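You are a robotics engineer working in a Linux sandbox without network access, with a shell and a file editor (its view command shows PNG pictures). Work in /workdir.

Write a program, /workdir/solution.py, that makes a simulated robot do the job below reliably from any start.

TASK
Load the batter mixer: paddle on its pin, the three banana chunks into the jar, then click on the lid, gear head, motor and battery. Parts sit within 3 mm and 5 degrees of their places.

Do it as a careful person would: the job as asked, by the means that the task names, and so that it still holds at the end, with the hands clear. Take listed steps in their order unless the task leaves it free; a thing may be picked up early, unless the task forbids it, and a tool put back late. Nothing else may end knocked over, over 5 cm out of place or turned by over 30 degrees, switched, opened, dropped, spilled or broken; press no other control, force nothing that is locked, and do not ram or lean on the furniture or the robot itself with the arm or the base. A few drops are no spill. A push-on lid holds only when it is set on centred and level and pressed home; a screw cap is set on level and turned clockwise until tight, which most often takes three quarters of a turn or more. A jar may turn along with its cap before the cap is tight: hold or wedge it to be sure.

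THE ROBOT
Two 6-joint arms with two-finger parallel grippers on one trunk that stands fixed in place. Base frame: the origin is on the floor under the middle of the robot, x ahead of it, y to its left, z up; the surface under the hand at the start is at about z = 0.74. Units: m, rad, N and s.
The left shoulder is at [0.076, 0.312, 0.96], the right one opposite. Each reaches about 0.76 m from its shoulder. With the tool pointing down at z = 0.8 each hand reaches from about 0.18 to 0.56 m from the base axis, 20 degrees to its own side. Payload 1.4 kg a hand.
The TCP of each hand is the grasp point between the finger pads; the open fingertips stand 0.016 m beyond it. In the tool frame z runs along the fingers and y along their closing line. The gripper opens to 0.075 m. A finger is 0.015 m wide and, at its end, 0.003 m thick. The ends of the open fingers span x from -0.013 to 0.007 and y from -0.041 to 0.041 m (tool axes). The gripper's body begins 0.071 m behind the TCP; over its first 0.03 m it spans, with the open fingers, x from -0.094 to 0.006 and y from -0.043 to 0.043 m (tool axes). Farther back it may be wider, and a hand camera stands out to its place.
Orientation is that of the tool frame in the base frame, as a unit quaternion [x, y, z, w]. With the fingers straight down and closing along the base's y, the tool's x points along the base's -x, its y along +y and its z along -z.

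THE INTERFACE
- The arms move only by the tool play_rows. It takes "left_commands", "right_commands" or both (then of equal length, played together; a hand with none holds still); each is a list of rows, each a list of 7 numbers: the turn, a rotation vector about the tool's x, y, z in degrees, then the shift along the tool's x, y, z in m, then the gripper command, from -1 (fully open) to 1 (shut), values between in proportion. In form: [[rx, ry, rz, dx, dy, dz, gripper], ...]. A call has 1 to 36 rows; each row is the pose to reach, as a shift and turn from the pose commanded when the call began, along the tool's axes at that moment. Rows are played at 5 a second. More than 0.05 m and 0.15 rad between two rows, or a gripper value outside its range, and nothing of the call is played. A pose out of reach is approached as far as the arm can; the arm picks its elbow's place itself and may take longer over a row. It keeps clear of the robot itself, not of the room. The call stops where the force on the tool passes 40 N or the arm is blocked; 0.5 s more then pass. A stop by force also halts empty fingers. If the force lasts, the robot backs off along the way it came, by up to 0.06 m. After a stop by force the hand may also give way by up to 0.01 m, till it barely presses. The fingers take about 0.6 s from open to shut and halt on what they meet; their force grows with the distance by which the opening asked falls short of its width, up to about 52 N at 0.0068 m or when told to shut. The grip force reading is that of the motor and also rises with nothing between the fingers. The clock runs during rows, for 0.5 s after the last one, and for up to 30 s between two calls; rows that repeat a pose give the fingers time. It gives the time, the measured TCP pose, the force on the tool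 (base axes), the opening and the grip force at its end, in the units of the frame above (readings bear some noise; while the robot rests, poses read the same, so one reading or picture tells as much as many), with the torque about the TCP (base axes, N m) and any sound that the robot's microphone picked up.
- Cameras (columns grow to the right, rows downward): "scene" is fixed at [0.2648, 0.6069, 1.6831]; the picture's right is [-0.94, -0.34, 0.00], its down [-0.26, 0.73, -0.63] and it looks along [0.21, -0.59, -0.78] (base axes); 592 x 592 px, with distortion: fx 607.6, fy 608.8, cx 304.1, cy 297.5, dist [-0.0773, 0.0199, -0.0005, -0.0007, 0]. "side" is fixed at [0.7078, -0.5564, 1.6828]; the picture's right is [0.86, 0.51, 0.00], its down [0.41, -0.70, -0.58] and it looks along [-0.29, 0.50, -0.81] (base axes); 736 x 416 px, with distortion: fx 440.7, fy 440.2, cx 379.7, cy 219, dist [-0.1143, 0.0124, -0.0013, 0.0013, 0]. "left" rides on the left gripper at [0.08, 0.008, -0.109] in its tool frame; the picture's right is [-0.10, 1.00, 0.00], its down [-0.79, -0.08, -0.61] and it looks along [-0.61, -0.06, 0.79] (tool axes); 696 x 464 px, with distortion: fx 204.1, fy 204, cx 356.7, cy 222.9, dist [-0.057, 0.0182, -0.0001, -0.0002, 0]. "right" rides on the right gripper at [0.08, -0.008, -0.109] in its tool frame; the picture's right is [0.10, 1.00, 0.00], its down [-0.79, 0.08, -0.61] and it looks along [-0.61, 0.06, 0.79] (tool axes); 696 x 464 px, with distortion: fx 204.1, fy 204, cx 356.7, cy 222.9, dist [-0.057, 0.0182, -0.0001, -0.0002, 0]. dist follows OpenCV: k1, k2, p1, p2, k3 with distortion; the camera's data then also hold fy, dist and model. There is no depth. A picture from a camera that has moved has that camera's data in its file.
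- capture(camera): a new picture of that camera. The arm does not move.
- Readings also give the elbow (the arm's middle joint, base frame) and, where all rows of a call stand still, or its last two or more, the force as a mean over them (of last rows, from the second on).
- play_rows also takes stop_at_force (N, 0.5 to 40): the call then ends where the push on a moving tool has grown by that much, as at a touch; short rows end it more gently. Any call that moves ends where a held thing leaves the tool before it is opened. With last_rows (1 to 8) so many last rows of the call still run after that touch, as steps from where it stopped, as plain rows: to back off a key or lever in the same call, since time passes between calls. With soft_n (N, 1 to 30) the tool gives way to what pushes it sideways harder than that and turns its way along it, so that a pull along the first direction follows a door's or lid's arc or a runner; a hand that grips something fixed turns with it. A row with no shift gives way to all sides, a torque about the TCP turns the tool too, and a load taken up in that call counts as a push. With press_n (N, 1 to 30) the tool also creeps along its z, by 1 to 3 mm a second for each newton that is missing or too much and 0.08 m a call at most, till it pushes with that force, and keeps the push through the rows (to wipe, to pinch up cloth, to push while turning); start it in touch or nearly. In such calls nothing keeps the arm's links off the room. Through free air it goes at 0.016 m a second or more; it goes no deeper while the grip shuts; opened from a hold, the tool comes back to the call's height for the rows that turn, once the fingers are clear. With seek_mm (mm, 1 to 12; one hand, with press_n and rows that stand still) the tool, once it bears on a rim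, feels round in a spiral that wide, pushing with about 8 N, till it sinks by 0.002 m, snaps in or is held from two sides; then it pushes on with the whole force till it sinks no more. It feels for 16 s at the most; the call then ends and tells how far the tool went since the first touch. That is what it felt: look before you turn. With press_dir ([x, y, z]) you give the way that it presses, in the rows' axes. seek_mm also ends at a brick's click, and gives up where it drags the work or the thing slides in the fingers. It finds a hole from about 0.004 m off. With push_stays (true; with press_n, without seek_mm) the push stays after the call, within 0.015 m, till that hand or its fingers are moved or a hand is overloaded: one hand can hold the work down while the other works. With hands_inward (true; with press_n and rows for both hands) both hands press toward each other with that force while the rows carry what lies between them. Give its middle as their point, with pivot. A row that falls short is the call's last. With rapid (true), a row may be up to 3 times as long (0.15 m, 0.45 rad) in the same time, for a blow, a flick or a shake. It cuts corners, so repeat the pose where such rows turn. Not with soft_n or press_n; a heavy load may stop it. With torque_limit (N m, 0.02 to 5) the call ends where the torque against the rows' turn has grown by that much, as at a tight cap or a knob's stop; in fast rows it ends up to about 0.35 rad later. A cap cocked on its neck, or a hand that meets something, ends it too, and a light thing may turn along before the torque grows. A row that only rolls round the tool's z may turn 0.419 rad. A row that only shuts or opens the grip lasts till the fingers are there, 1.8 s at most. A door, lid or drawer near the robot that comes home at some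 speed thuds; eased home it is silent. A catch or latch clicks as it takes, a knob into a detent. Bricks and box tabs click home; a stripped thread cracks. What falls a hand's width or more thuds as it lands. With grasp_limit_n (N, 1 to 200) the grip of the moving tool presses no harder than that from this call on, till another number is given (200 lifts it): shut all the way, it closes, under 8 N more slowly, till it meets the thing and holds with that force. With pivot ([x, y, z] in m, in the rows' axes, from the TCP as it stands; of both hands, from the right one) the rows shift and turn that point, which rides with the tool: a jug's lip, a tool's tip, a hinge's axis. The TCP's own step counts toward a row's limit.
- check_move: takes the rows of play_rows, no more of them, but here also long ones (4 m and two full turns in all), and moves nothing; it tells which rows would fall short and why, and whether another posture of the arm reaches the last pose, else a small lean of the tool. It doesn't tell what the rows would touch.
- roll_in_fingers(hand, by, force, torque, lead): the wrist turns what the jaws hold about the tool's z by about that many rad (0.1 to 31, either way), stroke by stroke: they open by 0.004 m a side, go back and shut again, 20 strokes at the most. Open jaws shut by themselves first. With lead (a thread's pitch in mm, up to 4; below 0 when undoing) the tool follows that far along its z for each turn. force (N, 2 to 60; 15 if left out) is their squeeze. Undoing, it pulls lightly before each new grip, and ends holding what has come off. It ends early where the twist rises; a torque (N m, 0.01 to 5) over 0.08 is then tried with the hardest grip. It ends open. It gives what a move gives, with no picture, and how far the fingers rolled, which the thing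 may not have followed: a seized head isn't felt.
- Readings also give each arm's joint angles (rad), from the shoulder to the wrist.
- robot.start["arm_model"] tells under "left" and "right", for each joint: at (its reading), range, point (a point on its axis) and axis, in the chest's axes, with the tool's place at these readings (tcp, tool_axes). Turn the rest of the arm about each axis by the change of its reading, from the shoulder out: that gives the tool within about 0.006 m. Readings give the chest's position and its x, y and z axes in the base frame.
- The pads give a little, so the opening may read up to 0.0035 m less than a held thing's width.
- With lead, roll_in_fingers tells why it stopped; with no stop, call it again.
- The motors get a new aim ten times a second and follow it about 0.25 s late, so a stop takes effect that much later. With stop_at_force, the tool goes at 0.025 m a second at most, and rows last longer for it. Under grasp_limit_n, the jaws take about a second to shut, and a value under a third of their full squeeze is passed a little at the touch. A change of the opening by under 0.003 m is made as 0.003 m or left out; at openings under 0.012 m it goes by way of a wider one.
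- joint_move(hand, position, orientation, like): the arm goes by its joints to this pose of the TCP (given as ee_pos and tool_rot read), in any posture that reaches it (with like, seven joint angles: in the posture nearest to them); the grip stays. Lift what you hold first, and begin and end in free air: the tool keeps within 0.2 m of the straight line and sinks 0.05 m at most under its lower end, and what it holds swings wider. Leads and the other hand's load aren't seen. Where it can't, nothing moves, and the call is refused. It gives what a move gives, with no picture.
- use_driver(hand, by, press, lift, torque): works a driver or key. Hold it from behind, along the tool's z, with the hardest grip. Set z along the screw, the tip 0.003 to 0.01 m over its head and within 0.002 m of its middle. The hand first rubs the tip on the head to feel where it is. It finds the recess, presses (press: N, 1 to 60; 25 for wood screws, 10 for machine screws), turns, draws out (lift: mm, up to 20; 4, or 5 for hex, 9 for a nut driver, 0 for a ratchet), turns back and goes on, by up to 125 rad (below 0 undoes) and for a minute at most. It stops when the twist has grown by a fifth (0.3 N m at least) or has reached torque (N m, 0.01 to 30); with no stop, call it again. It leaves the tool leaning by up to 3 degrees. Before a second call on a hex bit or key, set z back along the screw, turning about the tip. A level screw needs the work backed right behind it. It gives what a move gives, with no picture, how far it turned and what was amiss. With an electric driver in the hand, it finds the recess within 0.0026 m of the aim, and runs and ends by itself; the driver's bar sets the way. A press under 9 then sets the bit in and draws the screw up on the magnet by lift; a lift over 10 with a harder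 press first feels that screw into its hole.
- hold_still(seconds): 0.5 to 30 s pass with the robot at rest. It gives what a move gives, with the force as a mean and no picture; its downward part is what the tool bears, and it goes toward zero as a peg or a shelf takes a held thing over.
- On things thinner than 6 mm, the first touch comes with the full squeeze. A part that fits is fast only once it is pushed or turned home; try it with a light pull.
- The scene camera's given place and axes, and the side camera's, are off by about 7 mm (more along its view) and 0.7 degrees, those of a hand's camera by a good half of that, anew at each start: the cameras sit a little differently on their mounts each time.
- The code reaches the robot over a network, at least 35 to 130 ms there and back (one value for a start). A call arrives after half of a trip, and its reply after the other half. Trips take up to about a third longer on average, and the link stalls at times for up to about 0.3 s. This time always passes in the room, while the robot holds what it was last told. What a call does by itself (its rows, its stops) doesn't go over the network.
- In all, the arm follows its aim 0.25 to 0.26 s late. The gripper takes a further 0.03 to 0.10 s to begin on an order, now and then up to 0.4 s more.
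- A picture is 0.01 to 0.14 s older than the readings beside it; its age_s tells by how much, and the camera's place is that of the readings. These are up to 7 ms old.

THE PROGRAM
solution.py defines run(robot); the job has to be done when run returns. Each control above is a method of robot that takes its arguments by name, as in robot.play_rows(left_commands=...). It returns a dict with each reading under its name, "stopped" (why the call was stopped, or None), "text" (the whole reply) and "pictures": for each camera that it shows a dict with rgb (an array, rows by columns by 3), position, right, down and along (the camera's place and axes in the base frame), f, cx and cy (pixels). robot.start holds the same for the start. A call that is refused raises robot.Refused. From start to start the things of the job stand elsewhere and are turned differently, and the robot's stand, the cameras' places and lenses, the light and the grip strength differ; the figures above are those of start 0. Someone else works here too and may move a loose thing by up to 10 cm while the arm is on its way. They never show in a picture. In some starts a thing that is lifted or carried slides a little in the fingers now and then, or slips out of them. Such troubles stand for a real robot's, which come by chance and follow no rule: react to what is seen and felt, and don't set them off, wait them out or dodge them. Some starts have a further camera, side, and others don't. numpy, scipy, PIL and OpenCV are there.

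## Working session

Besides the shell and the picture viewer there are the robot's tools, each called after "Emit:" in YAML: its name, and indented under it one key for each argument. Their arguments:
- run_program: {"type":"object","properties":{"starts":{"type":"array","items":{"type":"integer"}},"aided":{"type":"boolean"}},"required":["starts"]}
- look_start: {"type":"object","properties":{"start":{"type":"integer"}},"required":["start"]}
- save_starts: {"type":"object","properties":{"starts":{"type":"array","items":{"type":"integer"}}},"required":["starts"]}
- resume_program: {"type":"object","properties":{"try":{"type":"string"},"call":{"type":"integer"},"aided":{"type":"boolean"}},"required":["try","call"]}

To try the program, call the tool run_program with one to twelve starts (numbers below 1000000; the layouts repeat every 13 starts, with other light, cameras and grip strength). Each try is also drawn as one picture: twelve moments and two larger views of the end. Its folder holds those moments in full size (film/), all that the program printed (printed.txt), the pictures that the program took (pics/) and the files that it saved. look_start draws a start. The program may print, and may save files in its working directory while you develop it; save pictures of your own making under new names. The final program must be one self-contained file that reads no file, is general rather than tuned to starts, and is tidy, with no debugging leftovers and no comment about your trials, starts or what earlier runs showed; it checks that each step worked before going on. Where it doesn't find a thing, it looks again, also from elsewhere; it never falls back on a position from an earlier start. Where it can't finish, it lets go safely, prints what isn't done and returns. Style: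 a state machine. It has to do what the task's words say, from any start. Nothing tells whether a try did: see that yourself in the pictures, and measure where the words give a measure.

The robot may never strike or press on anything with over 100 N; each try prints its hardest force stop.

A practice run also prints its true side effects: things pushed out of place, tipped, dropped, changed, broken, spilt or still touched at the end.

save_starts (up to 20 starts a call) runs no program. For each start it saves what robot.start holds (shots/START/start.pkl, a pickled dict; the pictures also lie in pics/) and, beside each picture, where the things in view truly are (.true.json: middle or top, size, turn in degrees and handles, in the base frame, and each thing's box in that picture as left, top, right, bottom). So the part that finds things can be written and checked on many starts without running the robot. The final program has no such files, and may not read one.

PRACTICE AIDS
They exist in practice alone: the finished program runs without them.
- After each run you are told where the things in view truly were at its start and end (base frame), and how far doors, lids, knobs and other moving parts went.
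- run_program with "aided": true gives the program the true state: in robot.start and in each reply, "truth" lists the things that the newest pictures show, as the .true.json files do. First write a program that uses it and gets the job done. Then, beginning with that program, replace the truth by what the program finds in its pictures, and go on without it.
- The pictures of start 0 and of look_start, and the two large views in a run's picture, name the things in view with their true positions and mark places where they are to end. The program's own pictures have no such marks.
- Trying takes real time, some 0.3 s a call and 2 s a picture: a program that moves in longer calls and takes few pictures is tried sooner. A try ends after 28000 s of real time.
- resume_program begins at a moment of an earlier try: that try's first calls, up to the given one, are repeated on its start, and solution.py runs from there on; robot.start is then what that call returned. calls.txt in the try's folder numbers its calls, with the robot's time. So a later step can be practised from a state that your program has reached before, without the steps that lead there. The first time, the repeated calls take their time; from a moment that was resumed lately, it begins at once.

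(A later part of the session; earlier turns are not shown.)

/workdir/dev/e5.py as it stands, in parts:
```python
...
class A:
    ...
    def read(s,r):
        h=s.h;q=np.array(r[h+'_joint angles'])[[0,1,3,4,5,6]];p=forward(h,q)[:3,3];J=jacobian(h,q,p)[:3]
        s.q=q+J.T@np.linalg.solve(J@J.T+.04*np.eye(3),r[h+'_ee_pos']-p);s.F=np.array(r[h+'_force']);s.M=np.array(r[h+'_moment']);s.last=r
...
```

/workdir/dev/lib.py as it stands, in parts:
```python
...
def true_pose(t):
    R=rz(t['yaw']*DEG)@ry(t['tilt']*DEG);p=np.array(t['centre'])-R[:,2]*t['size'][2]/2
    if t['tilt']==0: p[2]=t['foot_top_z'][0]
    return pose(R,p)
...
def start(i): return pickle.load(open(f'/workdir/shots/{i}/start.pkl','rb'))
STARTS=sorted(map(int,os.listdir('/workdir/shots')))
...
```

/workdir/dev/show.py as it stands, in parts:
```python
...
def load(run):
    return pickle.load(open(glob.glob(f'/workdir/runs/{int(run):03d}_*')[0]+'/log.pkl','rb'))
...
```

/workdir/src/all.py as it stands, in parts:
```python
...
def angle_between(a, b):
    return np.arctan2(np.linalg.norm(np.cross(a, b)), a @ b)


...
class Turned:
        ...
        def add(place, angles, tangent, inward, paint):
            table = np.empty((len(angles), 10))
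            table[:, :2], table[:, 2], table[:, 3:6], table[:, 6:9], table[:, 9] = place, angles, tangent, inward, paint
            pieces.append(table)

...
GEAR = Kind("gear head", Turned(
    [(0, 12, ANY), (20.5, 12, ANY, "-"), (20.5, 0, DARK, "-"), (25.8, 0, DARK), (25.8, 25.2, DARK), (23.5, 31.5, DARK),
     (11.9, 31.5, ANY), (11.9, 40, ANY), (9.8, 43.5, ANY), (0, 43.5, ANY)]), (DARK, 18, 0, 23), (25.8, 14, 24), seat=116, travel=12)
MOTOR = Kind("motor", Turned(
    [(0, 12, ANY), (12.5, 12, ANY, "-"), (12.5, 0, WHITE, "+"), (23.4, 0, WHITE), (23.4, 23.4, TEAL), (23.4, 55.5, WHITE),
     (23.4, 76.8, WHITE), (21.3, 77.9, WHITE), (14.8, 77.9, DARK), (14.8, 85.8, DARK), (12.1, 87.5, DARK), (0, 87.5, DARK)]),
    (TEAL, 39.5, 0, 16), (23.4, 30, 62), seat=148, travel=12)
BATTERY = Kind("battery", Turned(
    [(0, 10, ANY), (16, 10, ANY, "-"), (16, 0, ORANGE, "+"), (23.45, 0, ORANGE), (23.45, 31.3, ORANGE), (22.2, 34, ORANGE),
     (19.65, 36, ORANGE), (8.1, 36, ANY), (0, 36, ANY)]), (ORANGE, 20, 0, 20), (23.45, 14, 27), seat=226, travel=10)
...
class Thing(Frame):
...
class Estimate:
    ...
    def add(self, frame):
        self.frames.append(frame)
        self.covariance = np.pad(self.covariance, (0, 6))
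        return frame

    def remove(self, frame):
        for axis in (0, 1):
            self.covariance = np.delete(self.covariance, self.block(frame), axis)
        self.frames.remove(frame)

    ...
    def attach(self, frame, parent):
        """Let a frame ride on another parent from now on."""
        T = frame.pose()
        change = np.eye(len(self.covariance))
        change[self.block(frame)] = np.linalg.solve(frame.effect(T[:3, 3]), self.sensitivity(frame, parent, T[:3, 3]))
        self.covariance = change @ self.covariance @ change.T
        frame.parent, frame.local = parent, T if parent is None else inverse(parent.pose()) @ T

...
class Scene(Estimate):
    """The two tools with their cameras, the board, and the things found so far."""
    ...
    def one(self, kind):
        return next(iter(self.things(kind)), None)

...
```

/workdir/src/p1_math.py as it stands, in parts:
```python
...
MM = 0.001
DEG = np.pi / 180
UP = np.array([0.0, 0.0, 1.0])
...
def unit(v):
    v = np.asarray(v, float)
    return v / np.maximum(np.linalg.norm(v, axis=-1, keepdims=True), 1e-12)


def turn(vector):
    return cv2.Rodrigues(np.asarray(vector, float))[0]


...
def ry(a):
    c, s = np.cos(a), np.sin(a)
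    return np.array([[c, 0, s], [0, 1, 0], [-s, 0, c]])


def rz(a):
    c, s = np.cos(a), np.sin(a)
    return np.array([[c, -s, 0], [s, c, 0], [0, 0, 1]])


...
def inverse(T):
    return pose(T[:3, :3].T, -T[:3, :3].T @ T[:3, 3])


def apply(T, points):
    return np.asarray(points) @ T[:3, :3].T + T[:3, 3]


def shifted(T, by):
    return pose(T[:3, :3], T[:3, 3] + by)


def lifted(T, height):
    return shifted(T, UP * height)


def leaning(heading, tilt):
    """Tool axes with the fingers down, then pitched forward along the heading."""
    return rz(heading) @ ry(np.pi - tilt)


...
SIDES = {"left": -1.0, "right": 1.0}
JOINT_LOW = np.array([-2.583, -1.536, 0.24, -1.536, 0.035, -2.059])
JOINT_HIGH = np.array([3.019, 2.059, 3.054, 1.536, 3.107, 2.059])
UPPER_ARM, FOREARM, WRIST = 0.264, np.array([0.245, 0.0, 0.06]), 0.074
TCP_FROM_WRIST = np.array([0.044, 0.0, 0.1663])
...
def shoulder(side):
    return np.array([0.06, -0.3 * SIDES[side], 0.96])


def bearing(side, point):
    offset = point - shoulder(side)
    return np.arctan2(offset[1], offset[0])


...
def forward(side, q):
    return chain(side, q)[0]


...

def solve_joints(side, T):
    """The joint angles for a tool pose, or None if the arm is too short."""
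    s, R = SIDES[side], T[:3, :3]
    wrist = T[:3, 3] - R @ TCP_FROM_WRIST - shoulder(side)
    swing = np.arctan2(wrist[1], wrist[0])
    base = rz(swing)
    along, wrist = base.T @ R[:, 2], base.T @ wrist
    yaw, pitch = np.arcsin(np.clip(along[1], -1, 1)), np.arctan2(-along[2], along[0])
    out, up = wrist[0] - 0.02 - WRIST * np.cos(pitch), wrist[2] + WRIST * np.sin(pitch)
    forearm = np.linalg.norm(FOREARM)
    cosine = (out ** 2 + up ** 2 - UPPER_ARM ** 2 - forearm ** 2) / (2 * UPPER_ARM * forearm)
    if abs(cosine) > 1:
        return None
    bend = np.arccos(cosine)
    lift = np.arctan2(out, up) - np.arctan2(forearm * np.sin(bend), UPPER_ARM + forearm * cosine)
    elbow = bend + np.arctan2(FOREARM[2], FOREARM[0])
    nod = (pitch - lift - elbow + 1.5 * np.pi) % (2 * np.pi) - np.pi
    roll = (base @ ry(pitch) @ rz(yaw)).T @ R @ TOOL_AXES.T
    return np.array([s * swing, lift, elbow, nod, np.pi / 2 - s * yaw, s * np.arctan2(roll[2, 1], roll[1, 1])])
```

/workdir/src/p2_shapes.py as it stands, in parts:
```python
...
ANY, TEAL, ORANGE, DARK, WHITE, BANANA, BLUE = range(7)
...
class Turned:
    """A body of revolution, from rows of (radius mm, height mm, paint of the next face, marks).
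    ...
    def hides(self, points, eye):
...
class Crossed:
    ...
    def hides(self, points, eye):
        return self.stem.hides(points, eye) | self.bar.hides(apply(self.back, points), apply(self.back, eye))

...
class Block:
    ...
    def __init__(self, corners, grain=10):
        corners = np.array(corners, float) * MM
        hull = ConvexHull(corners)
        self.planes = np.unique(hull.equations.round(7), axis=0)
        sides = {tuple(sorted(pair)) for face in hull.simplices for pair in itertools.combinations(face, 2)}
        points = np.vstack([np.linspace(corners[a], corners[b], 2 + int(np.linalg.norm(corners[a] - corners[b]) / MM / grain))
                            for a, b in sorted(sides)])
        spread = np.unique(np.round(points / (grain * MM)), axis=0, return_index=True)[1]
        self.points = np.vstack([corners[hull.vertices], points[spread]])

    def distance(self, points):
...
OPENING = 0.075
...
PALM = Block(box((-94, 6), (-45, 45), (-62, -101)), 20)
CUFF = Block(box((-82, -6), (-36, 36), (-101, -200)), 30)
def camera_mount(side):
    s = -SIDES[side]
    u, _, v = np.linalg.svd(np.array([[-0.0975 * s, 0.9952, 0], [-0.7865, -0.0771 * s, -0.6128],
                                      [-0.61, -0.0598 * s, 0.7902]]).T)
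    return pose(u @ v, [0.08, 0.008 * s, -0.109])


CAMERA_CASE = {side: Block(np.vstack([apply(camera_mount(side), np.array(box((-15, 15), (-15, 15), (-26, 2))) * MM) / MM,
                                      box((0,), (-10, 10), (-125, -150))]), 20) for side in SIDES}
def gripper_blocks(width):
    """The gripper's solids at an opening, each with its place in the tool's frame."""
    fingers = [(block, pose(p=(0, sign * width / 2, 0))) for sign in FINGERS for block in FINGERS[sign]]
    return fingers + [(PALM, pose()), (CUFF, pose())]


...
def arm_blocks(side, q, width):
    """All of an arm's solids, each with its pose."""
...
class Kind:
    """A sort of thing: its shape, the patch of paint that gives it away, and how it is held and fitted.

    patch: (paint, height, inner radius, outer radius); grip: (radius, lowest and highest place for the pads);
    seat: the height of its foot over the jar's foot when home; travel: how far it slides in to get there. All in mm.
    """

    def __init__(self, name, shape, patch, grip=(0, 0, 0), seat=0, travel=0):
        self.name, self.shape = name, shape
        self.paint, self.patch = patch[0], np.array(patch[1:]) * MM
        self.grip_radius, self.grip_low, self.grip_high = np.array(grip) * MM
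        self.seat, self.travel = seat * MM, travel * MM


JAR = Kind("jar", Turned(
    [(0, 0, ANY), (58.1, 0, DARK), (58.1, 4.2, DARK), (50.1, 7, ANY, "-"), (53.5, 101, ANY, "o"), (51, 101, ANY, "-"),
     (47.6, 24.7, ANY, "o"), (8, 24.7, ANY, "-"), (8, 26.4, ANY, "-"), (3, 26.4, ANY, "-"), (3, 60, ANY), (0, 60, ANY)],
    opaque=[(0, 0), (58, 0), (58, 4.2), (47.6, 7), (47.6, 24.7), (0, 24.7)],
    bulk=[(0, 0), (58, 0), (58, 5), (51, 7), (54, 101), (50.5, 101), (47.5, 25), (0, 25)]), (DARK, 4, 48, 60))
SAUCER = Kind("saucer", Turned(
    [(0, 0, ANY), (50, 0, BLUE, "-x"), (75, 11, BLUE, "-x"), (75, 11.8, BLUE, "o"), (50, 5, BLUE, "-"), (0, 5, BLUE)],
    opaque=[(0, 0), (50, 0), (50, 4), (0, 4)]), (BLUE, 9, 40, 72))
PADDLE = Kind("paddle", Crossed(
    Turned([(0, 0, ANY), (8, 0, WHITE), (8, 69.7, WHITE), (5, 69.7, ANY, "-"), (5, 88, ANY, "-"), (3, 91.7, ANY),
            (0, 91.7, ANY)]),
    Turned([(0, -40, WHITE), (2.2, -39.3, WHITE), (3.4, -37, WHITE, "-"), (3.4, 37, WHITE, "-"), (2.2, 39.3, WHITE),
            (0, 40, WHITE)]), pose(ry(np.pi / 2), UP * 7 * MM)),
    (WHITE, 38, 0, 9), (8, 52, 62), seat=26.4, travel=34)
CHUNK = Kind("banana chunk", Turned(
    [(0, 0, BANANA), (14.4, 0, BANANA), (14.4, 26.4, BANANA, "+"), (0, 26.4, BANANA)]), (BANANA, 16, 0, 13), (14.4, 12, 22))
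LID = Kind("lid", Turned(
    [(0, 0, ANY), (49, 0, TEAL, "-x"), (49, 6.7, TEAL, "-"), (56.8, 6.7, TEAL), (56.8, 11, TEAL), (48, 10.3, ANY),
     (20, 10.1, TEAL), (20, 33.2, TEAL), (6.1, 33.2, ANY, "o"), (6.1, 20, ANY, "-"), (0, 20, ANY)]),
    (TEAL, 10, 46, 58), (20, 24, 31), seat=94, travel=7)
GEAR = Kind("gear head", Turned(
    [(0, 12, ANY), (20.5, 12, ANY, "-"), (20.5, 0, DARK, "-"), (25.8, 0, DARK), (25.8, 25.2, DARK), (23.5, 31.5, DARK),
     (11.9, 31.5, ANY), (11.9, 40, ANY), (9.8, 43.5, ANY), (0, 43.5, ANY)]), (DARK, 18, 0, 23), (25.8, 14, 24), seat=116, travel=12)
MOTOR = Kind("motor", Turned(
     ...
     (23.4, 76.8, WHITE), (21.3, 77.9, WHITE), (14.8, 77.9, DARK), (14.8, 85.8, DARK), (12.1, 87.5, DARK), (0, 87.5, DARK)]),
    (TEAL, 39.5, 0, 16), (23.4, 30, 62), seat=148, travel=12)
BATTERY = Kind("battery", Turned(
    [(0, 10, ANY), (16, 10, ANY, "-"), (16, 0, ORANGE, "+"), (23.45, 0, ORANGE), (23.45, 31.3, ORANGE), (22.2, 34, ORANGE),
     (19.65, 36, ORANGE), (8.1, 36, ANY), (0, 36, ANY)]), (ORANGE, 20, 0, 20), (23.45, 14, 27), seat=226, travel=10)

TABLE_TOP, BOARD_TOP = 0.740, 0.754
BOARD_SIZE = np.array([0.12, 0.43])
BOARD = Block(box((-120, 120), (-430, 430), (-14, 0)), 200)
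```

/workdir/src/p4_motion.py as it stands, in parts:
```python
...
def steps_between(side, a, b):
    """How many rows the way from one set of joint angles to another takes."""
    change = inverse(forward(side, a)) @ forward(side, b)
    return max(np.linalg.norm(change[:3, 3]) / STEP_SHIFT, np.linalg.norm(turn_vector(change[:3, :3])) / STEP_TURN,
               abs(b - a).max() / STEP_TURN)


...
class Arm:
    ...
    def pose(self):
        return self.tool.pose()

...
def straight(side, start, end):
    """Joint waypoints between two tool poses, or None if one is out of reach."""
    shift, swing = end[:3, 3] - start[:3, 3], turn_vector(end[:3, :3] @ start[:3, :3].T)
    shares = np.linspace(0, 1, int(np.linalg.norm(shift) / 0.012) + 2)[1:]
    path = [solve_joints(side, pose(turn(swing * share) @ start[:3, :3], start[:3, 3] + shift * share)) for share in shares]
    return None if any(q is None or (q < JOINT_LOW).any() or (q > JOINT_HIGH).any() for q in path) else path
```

```bash
cd /workdir; python3 - <<'E'
import re
s=open('src/p1_math.py').read()
i=s.index('def solve_joints')
s=s[:i]+'''def solve_joints(side, T):
    """The joint angles for one or many tool poses; NaN where the arm is too short."""
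    s, R = SIDES[side], T[..., :3, :3]
    x, y, z = np.moveaxis(T[..., :3, 3] - R @ TCP_FROM_WRIST - shoulder(side), -1, 0)
    swing = np.arctan2(y, x)
    ahead = np.cos(swing)[..., None] * R[..., 0, :] + np.sin(swing)[..., None] * R[..., 1, :]
    aside = np.cos(swing)[..., None] * R[..., 1, :] - np.sin(swing)[..., None] * R[..., 0, :]
    yaw, pitch = np.arcsin(np.clip(aside[..., 2], -1, 1)), np.arctan2(-R[..., 2, 2], ahead[..., 2])
    out, up = np.hypot(x, y) - 0.02 - WRIST * np.cos(pitch), z + WRIST * np.sin(pitch)
    forearm = np.linalg.norm(FOREARM)
    cosine = (out ** 2 + up ** 2 - UPPER_ARM ** 2 - forearm ** 2) / (2 * UPPER_ARM * forearm)
    bend = np.arccos(np.where(abs(cosine) <= 1, cosine, np.nan))
    lift = np.arctan2(out, up) - np.arctan2(forearm * np.sin(bend), UPPER_ARM + forearm * cosine)
    elbow = bend + np.arctan2(FOREARM[2], FOREARM[0])
    nod = (pitch - lift - elbow + 1.5 * np.pi) % (2 * np.pi) - np.pi
    level = ahead[..., 1] * np.cos(pitch) - R[..., 2, 1] * np.sin(pitch)
    roll = np.arctan2(ahead[..., 1] * np.sin(pitch) + R[..., 2, 1] * np.cos(pitch),
                      aside[..., 1] * np.cos(yaw) - level * np.sin(yaw))
    return np.stack([s * swing, lift, elbow, nod, np.pi / 2 - s * yaw, s * roll], axis=-1)
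'''
s=s.replace('''def shifted(T, by):
    return pose(T[:3, :3], T[:3, 3] + by)
''','''def shifted(T, by):
    moved = np.array(T)
    moved[..., :3, 3] += by
    return moved
''')
open('src/p1_math.py','w').write(s)
s=open('src/p4_motion.py').read()
i=s.index('    path = [solve_joints(side, pose(turn(swing')
s=s[:i]+'''    path = solve_joints(side, np.array([pose(turn(swing * k) @ start[:3, :3], start[:3, 3] + shift * k) for k in shares]))
    return path if ((path > JOINT_LOW) & (path < JOINT_HIGH)).all() else None
'''
open('src/p4_motion.py','w').write(s)
s=open('src/p2_shapes.py').read()
s=s.replace('''    patch: (paint, height, inner radius, outer radius); grip: (radius, lowest and highest place for the pads);
    seat: the height of its foot over the jar's foot when home; travel: how far it slides in to get there. All in mm.
    """

    def __init__(self, name, shape, patch, grip=(0, 0, 0), seat=0, travel=0):
        self.name, self.shape = name, shape
        self.paint, self.patch = patch[0], np.array(patch[1:]) * MM
        self.grip_radius, self.grip_low, self.grip_high = np.array(grip) * MM
        self.seat, self.travel = seat * MM, travel * MM
''','''    patch: (paint, height, inner radius, outer radius); grip: (radius, heights for the pads, the best first);
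    seat: the height of its foot over the jar's foot when home; travel: how far it slides in to get there.
    Lengths are in mm, the weight is in N.
    """

    def __init__(self, name, shape, patch, grip=(0,), seat=0, travel=0, weight=0):
        self.name, self.shape, self.weight = name, shape, weight
        self.paint, self.patch = patch[0], np.array(patch[1:]) * MM
        self.grip_radius, self.grip_heights = grip[0] * MM, np.array(grip[1:]) * MM
        self.opening = min(2 * self.grip_radius + 20 * MM, OPENING)
        self.seat, self.travel = seat * MM, travel * MM
''')
s=s.replace('(8, 52, 62), seat=26.4, travel=34)','(8, 60, 64), seat=26.4, travel=34, weight=0.15)')
s=s.replace('(BANANA, 16, 0, 13), (14.4, 12, 22))','(BANANA, 16, 0, 13),\n    (14.4, 20, 14), weight=0.15)')
s=s.replace('(20, 24, 31), seat=94, travel=7)','(20, 30), seat=94, travel=7, weight=0.4)')
s=s.replace('(DARK, 18, 0, 23), (25.8, 14, 24), seat=116, travel=12)','\n    (DARK, 18, 0, 23), (25.8, 21, 24), seat=116, travel=12, weight=0.6)').replace(', \n',',\n')
s=s.replace('(23.4, 30, 62), seat=148, travel=12)','(23.4, 45, 55, 33), seat=148, travel=12, weight=1.5)')
s=s.replace('(ORANGE, 20, 0, 20), (23.45, 14, 27), seat=226, travel=10)','\n    (ORANGE, 20, 0, 20), (23.45, 21, 26), seat=226, travel=10, weight=0.8)').replace(', \n',',\n')
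s=s.replace('TABLE_TOP, BOARD_TOP =','PEG = Kind("peg", Turned([(0, 0, ANY), (3, 0, ANY), (3, 30, ANY), (0, 30, ANY)]), (ANY, 0, 0, 0))\n\nTABLE_TOP, BOARD_TOP =')
open('src/p2_shapes.py','w').write(s)
E
cat > src/p5_plan.py <<'E'


# ---------------------------------------------------------------- planning

OTHER = {"left": "right", "right": "left"}
SPINS = np.array([pose(rz(angle)) for angle in np.arange(36) * 10 * DEG])
HAND_CORNERS = {side: np.vstack([PALM.corners, CUFF.corners, CAMERA_CASE[side].corners]) for side in SIDES}
LEAFLET_FOOT, LEAFLET_LEAN = 0.135, 0.35
STAGING_COST, HOVER, ABOVE = 2.0, 4 * MM, 30 * MM


def lookout(side, inward, reach, height, tilt):
    """Joint angles with the hand swung in toward the robot's middle and leaning forward, both by degrees."""
    heading = SIDES[side] * inward * DEG
    place = shoulder(side) * [1, 1, 0] + [reach * np.cos(heading), reach * np.sin(heading), height]
    return solve_joints(side, pose(leaning(heading, tilt * DEG), place))


PARKED = {side: lookout(side, 0, 0.33, 0.97, 32) for side in SIDES}


def strain(q):
    """How awkward postures are; without end where they leave no room for corrections."""
    roomy = ((q > JOINT_LOW + [0.1, 0.1, 0.28, 0.1, 0.4, 0.1]) & (q < JOINT_HIGH - [0.1, 0.1, 0.2, 0.1, 0.4, 0.1])).all(axis=-1)
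    cost = (0.6 * (q[..., 4] - np.pi / 2) ** 2 + 0.15 * q[..., 5] ** 2 + 4 * np.maximum(1.0 - q[..., 2], 0) ** 2
            + np.maximum(q[..., 2] - 2.3, 0) ** 2)
    return np.where(roomy, cost, np.inf)


def crowding(slack):
    return np.where(slack > -2 * MM, 0.4 * np.maximum(1 - slack / (5 * MM), 0) ** 2, np.inf)


class Room:
    """What one arm has to keep clear of, at some opening and perhaps with a thing in hand."""

    def __init__(self, scene, side, width, skip=(), others=None):
        self.side, self.width, self.board = side, width, inverse(scene.board)
        tool = scene.tools[side]
        things = [thing for thing in scene.things() if thing not in skip and thing.kind is not SAUCER]
        held = [apply(thing.local, thing.shape.skin) for thing in things if thing.parent is tool]
        self.load = held[0] if held else np.zeros((0, 3))
        self.things = [(thing.shape, inverse(thing.pose()), apply(thing.pose(), thing.shape.skin), thing.middle())
                       for thing in things if thing.parent is not tool]
        other = scene.tools[OTHER[side]]
        others = [other.joints + other.local] if others is None else others
        self.blocks = [(block, inverse(T), apply(T, block.middle)) for q in others for block, T in arm_blocks(other.side, q, OPENING)]
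        self.leaflet = max([LEAFLET_FOOT] + [apply(self.board, skin)[:, 0].max() for _, _, skin, _ in self.things])
        self.tips = np.vstack([apply(place, block.corners) for block, place in gripper_blocks(width)[:4]] + [HAND_CORNERS[side]])

    def floor_slack(self, points, margins):
        local = apply(self.board, points)
        behind = self.leaflet + LEAFLET_LEAN * local[..., 2] - local[..., 0] + 10 * MM + np.maximum(abs(local[..., 1]) - 0.36, 0)
        return (np.minimum(np.minimum(points[..., 2] - TABLE_TOP, BOARD.distance(local)), behind) - margins).min(axis=-1)

    def rough_slack(self, tools):
        """Room between the hand and the table, board or leaflet, for many tool poses at once."""
        points = np.einsum("nij,kj->nki", tools[:, :3, :3], self.tips) + tools[:, None, :3, 3]
        return self.floor_slack(points, 0.04 * np.linalg.norm(self.tips, axis=1))

    def slack(self, q):
        """Room to spare round the arm, beyond a margin that grows with the distance from the fingers."""
        T, blocks = forward(self.side, q), arm_blocks(self.side, q, self.width)
        points = np.vstack([apply(place, block.points) for block, place in blocks] + [apply(T, self.load)])
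        margins = np.minimum(0.04 * np.linalg.norm(points - T[:3, 3], axis=1), 15 * MM)
        slack = min(self.floor_slack(points, margins), 40 * MM)
        for shape, back, skin, middle in self.things:
            near = np.linalg.norm(points - middle, axis=1) < 0.13
            if near.any():
                slack = min(slack, (shape.distance(apply(back, points[near])) - margins[near]).min(),
                            *(block.distance(apply(inverse(place), skin)).min() - 3 * MM for block, place in blocks[4:7]))
        for block, back, middle in self.blocks:
            near = np.linalg.norm(points - middle, axis=1) < block.span + 0.07
            if near.any():
                slack = min(slack, block.distance(apply(back, points[near])).min() - 25 * MM)
        return slack

    def rough_cost(self, ways):
        """For rows of tool poses, what it costs to reach all of a row, leaving the things aside."""
        cost = strain(solve_joints(self.side, ways)).max(axis=-1)
        reached = np.isfinite(cost)
        cost[reached] += crowding(self.rough_slack(ways[reached][:, 0]))
        return cost

    def choose(self, ways, extra=0.0, check=None, tries=150):
        """Of rows of tool poses, the cheapest whose poses are all clear: (cost, index), or (inf, None)."""
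        rough, best = self.rough_cost(ways) + extra, (np.inf, None)
        for i in np.argsort(rough)[:tries]:
            if rough[i] >= best[0]:
                break
            cost = rough[i] + (check(i) if check else 0)
            for q in solve_joints(self.side, ways[i]):
                if cost < best[0]:
                    cost += 0.5 * crowding(self.slack(q))
            best = min(best, (cost, i), key=lambda each: each[0])
        return best

    def route(self, start, goal):
        """Joint waypoints to a goal that keep clear of everything, or None."""
        ends = [(forward(self.side, q)[:3, 3], min(self.slack(q), 20 * MM) - 2 * MM) for q in (start, goal)]

        def clear(a, b):
            points = np.linspace(a, b, int(2.5 * steps_between(self.side, a, b)) + 2)[1:]
            for q in points[np.argsort(np.arange(len(points)) % 4)]:
                place = forward(self.side, q)[:3, 3]
                if self.slack(q) < min(18 * MM, *(slack + 0.1 * np.linalg.norm(place - end) for end, slack in ends)):
                    return False
            return True

        def detours(q):
            moves = [(0, 0, 0), (-0.15, 0, 0), (-0.3, 0.1, 0.1), (-0.3, 0.3, 0), (-0.55, 0.25, 0.2), (-0.6, 0.6, -0.1),
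                     (-0.9, 0.6, 0.2)]
            points = [np.clip(q + [0, *move, 0, 0], JOINT_LOW + 0.1, JOINT_HIGH - 0.1) for move in moves]
            return [q] + [point for point in points[1:] if clear(q, point)]

        if clear(start, goal):
            return [goal]
        pairs = sorted(itertools.product(detours(start), detours(goal)),
                       key=lambda pair: abs(pair[0] - start).sum() + abs(pair[1] - goal).sum())
        return next(([a, b, goal] for a, b in pairs[1:] if clear(a, b)), None)


def stand_off(tools):
    """Where the hand looks from before it reaches for a thing."""
    return shifted(tools, 22 * MM * UP - 55 * MM * tools[..., :3, 2])


def lift_height(kind):
    return 50 * MM if kind is PADDLE else 35 * MM


def picking(tools, kind):
    return np.stack([tools, (tools + stand_off(tools)) / 2, stand_off(tools), lifted(tools, lift_height(kind))], axis=-3)


def entry_height(kind):
    """How far over its seat a part is clear of the jar and of what is on it."""
    return {PADDLE: JAR.shape.height, LID: PADDLE.seat + PADDLE.shape.height}.get(kind, kind.seat + kind.travel) - kind.seat


def seating(tools, kind):
    return np.stack([tools, lifted(tools, entry_height(kind) + (ABOVE / 2 if kind is PADDLE else ABOVE))], axis=-3)


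def grasps(kind):
    """Tool poses in a thing's frame, closing across its axis, each with how little it is liked."""
    options = [(pose(leaning(0, lean * DEG), UP * height) @ pose(p=-UP * short * MM),
                0.15 * rank + 0.06 * short + 0.15 * ((abs(lean) - 40) / 30) ** 2)
               for lean in (*range(-75, 0, 15), *range(0, 71, 5), *range(75, 151, 15))
               for rank, height in enumerate(kind.grip_heights) for short in (0, 5, 10)]
    return np.array([grasp for grasp, _ in options]), np.array([cost for _, cost in options])


class Planner:
    """Finds how to hold a thing so that it can be fitted, if need be after setting it down another way."""

    def __init__(self, scene, thing):
        self.scene, self.thing, self.kind = scene, thing, thing.kind
        self.grasps, self.liking = grasps(self.kind)
        self.rooms = {side: Room(scene, side, self.kind.opening, [thing], [PARKED[OTHER[side]]]) for side in SIDES}
        self.seat = scene.one(JAR).pose() @ pose(p=UP * self.kind.seat)
        self.fitting = {side: np.array([self.fitting_cost(side, grasp) for grasp in self.grasps]) for side in SIDES}
        self.stages = None

    def fitting_cost(self, side, grasp):
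        if self.kind is CHUNK:
            return 0.0 if np.isfinite(self.rooms[side].rough_cost(self.over_jar(side)[:, None])).any() else np.inf
        if grasp[2, 2] > 0.3:
            return np.inf
        return self.rooms[side].choose(seating(self.seat @ SPINS @ grasp, self.kind), tries=3)[0]

    def over_jar(self, side):
        place = apply(self.seat, UP * (JAR.shape.height + 50 * MM))
        return np.array([pose(leaning(bearing(side, place), tilt * DEG), place) for tilt in (30, 50, 65)])

    def staging_places(self):
        """Free poses on the table before the board, each with what it costs to go on from there."""
        if self.stages is None:
            turns = [rz(angle) @ ry(90 * DEG) for angle in np.arange(12) * 30 * DEG] * (self.kind is not LID)
            turns += [np.eye(3)] * (self.kind is not PADDLE)
            spots = apply(self.scene.board, [(-0.19, y, 0) for y in np.arange(-3, 4) * 0.1]) * [1, 1, 0]
            others = [thing.middle() * [1, 1, 0] for thing in self.scene.things() if thing is not self.thing]
            spots = [spot for spot in spots if all(np.linalg.norm(spot - other) > 0.125 for other in others)]
            skin = self.kind.shape.skin
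            places = np.array([pose(R, spot - R[:, 2] * self.kind.shape.height / 2 * [1, 1, 0]
                                    + UP * (TABLE_TOP - (skin @ R[2]).min())) for spot in spots for R in turns])
            onward = np.full(len(places), np.inf)
            for side in SIDES:
                total = self.liking + self.fitting[side]
                for i in np.argsort(total)[:min(12, np.isfinite(total).sum())]:
                    onward = np.minimum(onward, total[i] + self.staging_costs(side, places, self.grasps[i]).min(axis=1))
            self.stages = places[np.isfinite(onward)], onward[np.isfinite(onward)]
        return self.stages

    def staging_costs(self, side, places, grasp):
        return self.rooms[side].rough_cost(picking(places[:, None] @ SPINS @ grasp, self.kind)[:, :, ::2])

    def pick(self, banned=()):
        """The hand to use and its pose in the thing's frame, or None."""
        options = []
        for staged in (False, True):
            for side in SIDES:
                room = Room(self.scene, side, self.kind.opening, others=[PARKED[OTHER[side]]])
                holds = SPINS @ self.grasps[:, None]
                ways = picking(self.thing.pose() @ holds, self.kind)
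                onward = self.fitting[side].copy()
                if staged:
                    rough = room.rough_cost(ways).min(axis=1) + self.liking
                    onward[:] = np.inf
                    places, later = self.staging_places()
                    for i in np.argsort(rough)[:min(30, np.isfinite(rough).sum())] if len(places) else ():
                        onward[i] = STAGING_COST + (self.staging_costs(side, places, self.grasps[i]).min(axis=1) + later).min()
                extra = np.repeat(onward + self.liking, len(SPINS))
                cost, index = room.choose(ways.reshape(-1, 4, 4, 4), extra, tries=300)
                if index is not None:
                    options.append((cost, side, holds.reshape(-1, 4, 4)[index]))
            if options and min(each[0] for each in options) < STAGING_COST + 1:
                break
        self.cost = min([each[0] for each in options] or [np.inf])
        return min(options, key=lambda each: each[0])[1:] if options else None

    def seat_pose(self, side):
        """The pose of the tool with the held thing on its seat, and its cost."""
        ways = seating(self.seat @ SPINS @ inverse(self.thing.local), self.kind)
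        cost, index = self.rooms[side].choose(ways)
        return cost, None if index is None else ways[index, 0]

    def stage_pose(self, side):
        """The pose of the tool with the held thing set down for a better grasp, and its cost."""
        places, onward = self.staging_places()
        if not len(places):
            return np.inf, None
        ways = picking((places[:, None] @ SPINS @ inverse(self.thing.local)).reshape(-1, 4, 4), self.kind)
        cost, index = self.rooms[side].choose(ways, STAGING_COST + np.repeat(onward, len(SPINS)))
        return cost, None if index is None else ways[index, 0]


def drop_pose(scene, side, chunk, taken):
    """A low tool pose from which a chunk falls into the jar away from the paddle and from earlier chunks."""
    jar, room = scene.one(JAR).pose(), Room(scene, side, 2 * CHUNK.grip_radius + 6 * MM)
    in_hand, heading = apply(chunk.local, UP * CHUNK.shape.height / 2), bearing(side, jar[:3, 3])
    tools, costs = [], []
    for around, depth, swing, tilt in itertools.product(range(0, 360, 20), (30, 20, 10, 0), (-30, 0, 30), range(15, 70, 10)):
        spot = rz(around * DEG) @ [29 * MM, 0, JAR.shape.height - depth * MM]
        R = leaning(heading + swing * DEG, tilt * DEG)
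        tools.append(pose(R, apply(jar, spot) - R @ in_hand))
        costs.append(0.025 * (30 - depth) + sum(3 * max(0, 1 - np.hypot(*(spot - each)[:2]) / (40 * MM)) for each in taken))
    tools = np.array(tools)
    index = room.choose(np.stack([tools, shifted(tools, UP * 20 * MM), shifted(tools, UP * 65 * MM)], 1), np.array(costs), tries=500)[1]
    return None if index is None else tools[index]


def vantage(scene, side, target, others, across=None):
    """Joint angles from which a hand's camera sees a place from near by, clear of some postures of the other arm.

    With `across`, it looks as nearly as it can at right angles to that direction.
    """
    room, mount = Room(scene, side, OPENING, others=others), inverse(camera_mount(side))
    screens = [(block, inverse(T)) for block, T in arm_blocks(OTHER[side], others[0], 50 * MM)]
    ring = target + 20 * MM * SPINS[::6, :3, 0]
    cameras, costs = [], []
    for heading, dip, distance, aside in itertools.product(np.arange(-130, 131, 10) * DEG, (12, 24, 40),
                                                           (0.16, 0.19, 0.22, 0.26, 0.31), (-40, -20, 0, 20, 40)):
        sight = rz(heading) @ ry(dip * DEG)[:, 0]
        R = rz(heading + aside * DEG) @ ry((70 + dip) * DEG) @ rz(90 * DEG)
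        cameras.append(pose(R, target - sight * distance))
        skew = 1 if across is None else max(abs(np.cross(unit(across * [1, 1, 0]), rz(heading)[:, 0])[2]), 0.1)
        costs.append(8 * distance / skew + 0.01 * dip)

    def hidden(i):
        return 2 * np.any([block.hides(apply(back, ring), apply(back, cameras[i][:3, 3])) for block, back in screens], axis=0).mean()

    tools = np.array(cameras) @ mount
    index = room.choose(tools[:, None], np.array(costs), hidden, tries=600)[1]
    return None if index is None else solve_joints(side, tools[index])
E
python3 - <<'E'
s=open('/workdir/src/p2_shapes.py').read()
s=s.replace('''        self.points = np.vstack([corners[hull.vertices], points[spread]])
''','''        self.corners, self.middle = corners[hull.vertices], corners.mean(axis=0)
        self.points, self.span = np.vstack([self.corners, points[spread]]), np.linalg.norm(corners - self.middle, axis=1).max()
''')
open('/workdir/src/p2_shapes.py','w').write(s)
E
cd dev; cat > lays.py <<'E'
from lib import *
import glob
HEAD={0:9,1:142,2:127,3:-85,4:46,5:145,6:9,7:130,8:57,9:27,10:-164,11:0,12:-44}
def gather():
    out={}
    for L in range(13):
        th={}
        src=[t for i in STARTS if i%13==L for t in things(i)]
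        for f in glob.glob('/workdir/runs/010_*/sv.pkl'):
            if int(f.split('start')[1].split('/')[0])%13==L: src+=[t for e in pickle.load(open(f,'rb')) for t in e[4]]
        for t in src:
            if not any(o['name']==t['name'] and np.linalg.norm(np.array(o['centre'])-t['centre'])<(.02 if 'chunk' in t['name'] else 9) for o in th.values()): th[len(th)]=t
        out[L]=list(th.values())
    return out
if __name__=='__main__':
    o=gather();pickle.dump(o,open('lays.pkl','wb'))
    for L in o: print(L,[(t['name'].split()[-1][:4],*np.round(t['centre'][:2],2).tolist())+((t['tilt'],t['yaw']) if t['tilt'] else ()) for t in o[L] if t['name'] not in('banana chunk','banana saucer')],sum('chunk' in t['name'] for t in o[L]))
E
OMP_NUM_THREADS=1 python3 lays.py; python3 - <<'E'
from lib import *
rng=np.random.default_rng(0);e=0
for h in SIDES:
    q=rng.uniform(JOINT_LOW+[1.5,1,.1,0,.2,0],JOINT_HIGH-[1.5,1,1,0,.2,0],(200,6));T=np.array([forward(h,x) for x in q]);d=abs(solve_joints(h,T)-q).max(1);print((d<1e-6).mean())
E
```

```text
0 [('jar', 0.56, 0.04), ('padd', 0.53, 0.21), ('lid', 0.51, -0.28), ('head', 0.5, -0.39), ('unit', 0.68, -0.1, 90, 9.0), ('pack', 0.5, -0.12), ('boar', 0.56, 0.01)] 3
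1 [('jar', 0.54, 0.01), ('padd', 0.49, 0.19), ('lid', 0.46, -0.3), ('head', 0.49, -0.43), ('unit', 0.59, -0.18, 90, 142.0), ('pack', 0.59, -0.37), ('boar', 0.52, -0.01), ('leaf', 0.77, 0.03)] 3
2 [('jar', 0.57, -0.1), ('padd', 0.49, 0.17), ('lid', 0.59, -0.31), ('head', 0.45, -0.27), ('unit', 0.57, 0.1, 90, 130.0), ('pack', 0.57, -0.44), ('boar', 0.53, -0.03), ('leaf', 0.78, 0.02)] 3
3 [('jar', 0.5, 0.12), ('padd', 0.49, 0.3), ('lid', 0.47, -0.19), ('head', 0.59, -0.15), ('unit', 0.53, -0.07, 90, -89.0), ('pack', 0.58, -0.34, 28, 107.0), ('boar', 0.52, 0.1), ('leaf', 0.78, 0.09)] 3
4 [('jar', 0.57, -0.01), ('padd', 0.49, 0.2), ('lid', 0.45, -0.17), ('head', 0.44, -0.39), ('unit', 0.62, -0.18, 90, 139.0), ('pack', 0.61, -0.37), ('boar', 0.52, 0.0), ('leaf', 0.78, 0.04)] 3
5 [('jar', 0.52, 0.03), ('padd', 0.49, 0.2), ('lid', 0.53, -0.28), ('head', 0.44, -0.45, 25, -136.0), ('unit', 0.61, -0.12, 90, 159.0), ('pack', 0.57, -0.39), ('boar', 0.52, 0.0), ('leaf', 0.78, 0.01)] 3
6 [('jar', 0.53, 0.06), ('padd', 0.54, 0.25), ('lid', 0.57, -0.19), ('head', 0.5, -0.35), ('unit', 0.66, 0.04, 90, 9.0), ('pack', 0.57, -0.35), ('boar', 0.57, 0.05)] 3
7 [('jar', 0.55, 0.06), ('padd', 0.48, 0.26), ('lid', 0.48, -0.22), ('head', 0.49, -0.35), ('unit', 0.59, -0.08, 90, 133.0), ('pack', 0.61, -0.17), ('boar', 0.52, 0.06), ('leaf', 0.78, 0.08)] 3
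8 [('jar', 0.5, -0.14), ('padd', 0.49, 0.1), ('lid', 0.46, -0.38), ('head', 0.44, -0.55, 24, -140.0), ('unit', 0.62, -0.1, 90, 78.0), ('pack', 0.64, -0.39), ('boar', 0.52, -0.1), ('leaf', 0.78, -0.07)] 3
9 [('jar', 0.51, -0.04), ('padd', 0.48, 0.15), ('lid', 0.45, -0.34), ('head', 0.61, -0.42), ('unit', 0.5, -0.16, 90, -155.0), ('pack', 0.56, -0.31), ('boar', 0.51, -0.05), ('leaf', 0.77, 0.04)] 3
10 [('jar', 0.56, 0.06), ('padd', 0.53, 0.2), ('lid', 0.51, -0.3), ('head', 0.65, -0.36), ('unit', 0.53, -0.16, 90, -166.0), ('pack', 0.53, -0.47, 92, -54.0), ('boar', 0.55, -0.0)] 3
11 [('jar', 0.58, -0.12), ('padd', 0.48, 0.12), ('lid', 0.47, -0.28), ('head', 0.58, -0.39), ('unit', 0.57, -0.26, 90, -141.0), ('pack', 0.47, -0.4), ('boar', 0.52, -0.08)] 3
12 [('jar', 0.54, 0.09), ('padd', 0.48, 0.25), ('lid', 0.43, -0.26), ('head', 0.57, -0.22), ('unit', 0.6, -0.12, 90, -47.0), ('pack', 0.54, -0.36), ('boar', 0.51, 0.05), ('leaf', 0.77, 0.1)] 3
0.96
0.925
```

```bash
cd /workdir/dev; export OMP_NUM_THREADS=1 OPENBLAS_NUM_THREADS=1; cat > t7.py <<'E'
from lays import *
from multiprocessing import Pool
LY=pickle.load(open('lays.pkl','rb'));HEAD[11]=-141
def build(L,flip=0):
    S=Scene(PARKED)
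    for t in LY[L]:
        if 'board' in t['name']: S.board=pose(rz((t['yaw']+90)*DEG),(*t['centre'][:2],BOARD_TOP))
        k=NAMES.get(t['name'])
        if not k: continue
        T=true_pose(t)
        if k is MOTOR: R=rz((HEAD[L]+flip)*DEG)@ry(np.pi/2);T=pose(R,np.array(t['centre'])-R[:,2]*.044)
        if t['tilt'] and k is not MOTOR:
            if t['tilt']<60: R=rz((-136 if k is GEAR else -90)*DEG)@ry(t['tilt']*DEG);T=pose(R,np.array(t['centre'])-R[:,2]*k.shape.height/2)
        S.add(Thing(k,T))
    return S
def desc(side,T):
    q=solve_joints(side,T);return f"t{angle_between(T[:3,2],-UP)/DEG:.0f} e{q[2]:.2f} y{q[4]/DEG-90:.0f} r{q[5]/DEG:.0f}"
def job(L):
    S=build(L);out=[];taken=[];jar=S.one(JAR)
    for k in (PADDLE,CHUNK,CHUNK,CHUNK,LID,GEAR,MOTOR,BATTERY):
        t=[x for x in S.things(k) if x.parent is None][0];t0=time.time();txt=f'L{L} {k.name[:7]:8}'
        for rounds in range(3):
            P=Planner(S,t);pk=P.pick()
            if pk is None: txt+=' NO PICK';break
            side,G=pk;T=t.pose()@G;th=angle_between(G[:3,2],-UP)/DEG*np.sign(-G[2,0])
            txt+=f' {side} c{P.cost:.1f} th{th:.0f} h{G[2,3]*1000:.0f} [{desc(side,T)}]'
            q0=solve_joints(side,stand_off(T));r=Room(S,side,k.opening).route(PARKED[side],q0);txt+=f' R{r and len(r)}'
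            S.tools[side].joints=solve_joints(side,T);S.attach(t,S.tools[side]);q1=solve_joints(side,lifted(T,lift_height(k)));S.tools[side].joints=q1
            P=Planner(S,t);staged=False
            if k is CHUNK: D=drop_pose(S,side,t,taken);up=.065
            else:
                c,D=P.seat_pose(side);up=entry_height(k)+ABOVE/(2 if k is PADDLE else 1)
                if D is None: c,D=P.stage_pose(side);staged=True;up=lift_height(k)
            if D is None: txt+=' NO PLACE';S.attach(t,None);S.tools[side].joints=PARKED[side];break
            q2=solve_joints(side,lifted(D,up));r=Room(S,side,2*k.grip_radius).route(q1,q2);txt+=f" -> {'STAGE' if staged else ''}[{desc(side,D)}] R{r and len(r)}"
            S.tools[side].joints=solve_joints(side,D)
            if k is CHUNK: taken.append(apply(inverse(jar.pose()),t.middle()));txt+=f' {taken[-1]*1000}'
            elif not staged:
                tg=apply(t.pose(),UP*k.travel);v=vantage(S,OTHER[side],tg,[solve_joints(side,lifted(D,k.travel)),solve_joints(side,D),q2],tg-S.cameras[side].pose()[:3,3])
                if v is None: txt+=' NO VANT'
                else:
                    C=forward(OTHER[side],v)@camera_mount(OTHER[side]);a=(tg-C[:3,3]);b=tg-S.cameras[side].pose()[:3,3]
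                    S.tools[side].joints=q2;r=Room(S,OTHER[side],OPENING).route(PARKED[OTHER[side]],v);S.tools[side].joints=solve_joints(side,D)
                    txt+=f' V d{np.linalg.norm(a):.2f} a{angle_between(a*[1,1,0],b*[1,1,0])/DEG:.0f} dip{-np.arcsin(unit(a)[2])/DEG:.0f} R{r and len(r)}'
            S.attach(t,None);S.tools[side].joints=PARKED[side]
            if not staged: break
        if k is CHUNK: S.remove(t)
        else: t.parent=jar;t.local=pose(p=UP*k.seat)
        out.append(txt+f' {time.time()-t0:.0f}s')
    return out
if __name__=='__main__':
    with Pool(2) as p:
        for o in p.imap(job,eval(sys.argv[1])): print('\n'.join(x for x in o if len(sys.argv)<3 or any(w in x for w in sys.argv[2:])))
E
time python3 t7.py "[0,6]"
```

```text
L0 paddle   left c0.0 th40 h60 [t40 e1.92 y-3 r-3] R1 -> [t40 e1.35 y-3 r-4] R3 V d0.22 a95 dip12 R1 1s
L0 banana   left c0.0 th40 h20 [t40 e1.98 y2 r2] R1 -> [t55 e1.56 y0 r0] R3 [  5.04 -28.56  71.  ] 1s
L0 banana   left c0.0 th40 h20 [t40 e2.02 y-0 r-0] R1 -> [t25 e1.05 y0 r1] R3 [-14.5   25.11  71.  ] 1s
L0 banana   left c0.0 th40 h20 [t40 e1.73 y-2 r-3] R1 -> [t65 e1.90 y-3 r-2] R1 [ 27.25   9.92 101.  ] 0s
L0 lid      right c0.1 th45 h30 [t45 e2.18 y3 r3] R1 -> [t45 e1.16 y-4 r-4] R3 V d0.22 a91 dip12 R1 1s
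L0 gear he  right c0.1 th50 h21 [t50 e2.28 y-2 r-2] R1 -> [t50 e1.30 y-4 r-3] R3 V d0.19 a111 dip12 R1 1s
L0 motor    NO PICK 1s
L0 battery  left c0.0 th55 h21 [t55 e1.48 y1 r1] R3 -> [t55 e1.38 y-4 r-3] R3 V d0.19 a95 dip12 R1 1s
L6 paddle   left c0.0 th40 h60 [t40 e1.90 y1 r1] R1 -> [t40 e1.63 y4 r4] R3 V d0.22 a85 dip12 R1 1s
L6 banana   left c0.0 th40 h20 [t40 e1.88 y-2 r-2] R1 -> [t25 e1.41 y-0 r-1] R3 [ 14.5  -25.11  71.  ] 1s
L6 banana   left c0.0 th40 h20 [t40 e1.95 y3 r4] R1 -> [t55 e1.82 y-0 r-0] R3 [-22.22  18.64  71.  ] 1s
L6 banana   left c0.0 th40 h20 [t40 e1.64 y2 r2] R1 -> [t65 e2.12 y4 r2] R3 [ 22.22  18.64 101.  ] 1s
L6 lid      right c0.1 th50 h30 [t50 e1.91 y1 r1] R1 -> [t50 e1.42 y-0 r-0] R3 V d0.22 a91 dip12 R1 1s
L6 gear he  right c0.1 th50 h21 [t50 e2.32 y4 r3] R1 -> [t50 e1.39 y-0 r-0] R3 V d0.19 a111 dip12 R1 1s
L6 motor    NO PICK 1s
L6 battery  right c0.0 th55 h21 [t55 e2.03 y-5 r-3] R1 -> [t55 e1.23 y-0 r-0] R3 V d0.19 a101 dip12 R1 1s
real	0m7.174s
user	0m13.329s
sys	0m0.132s
```

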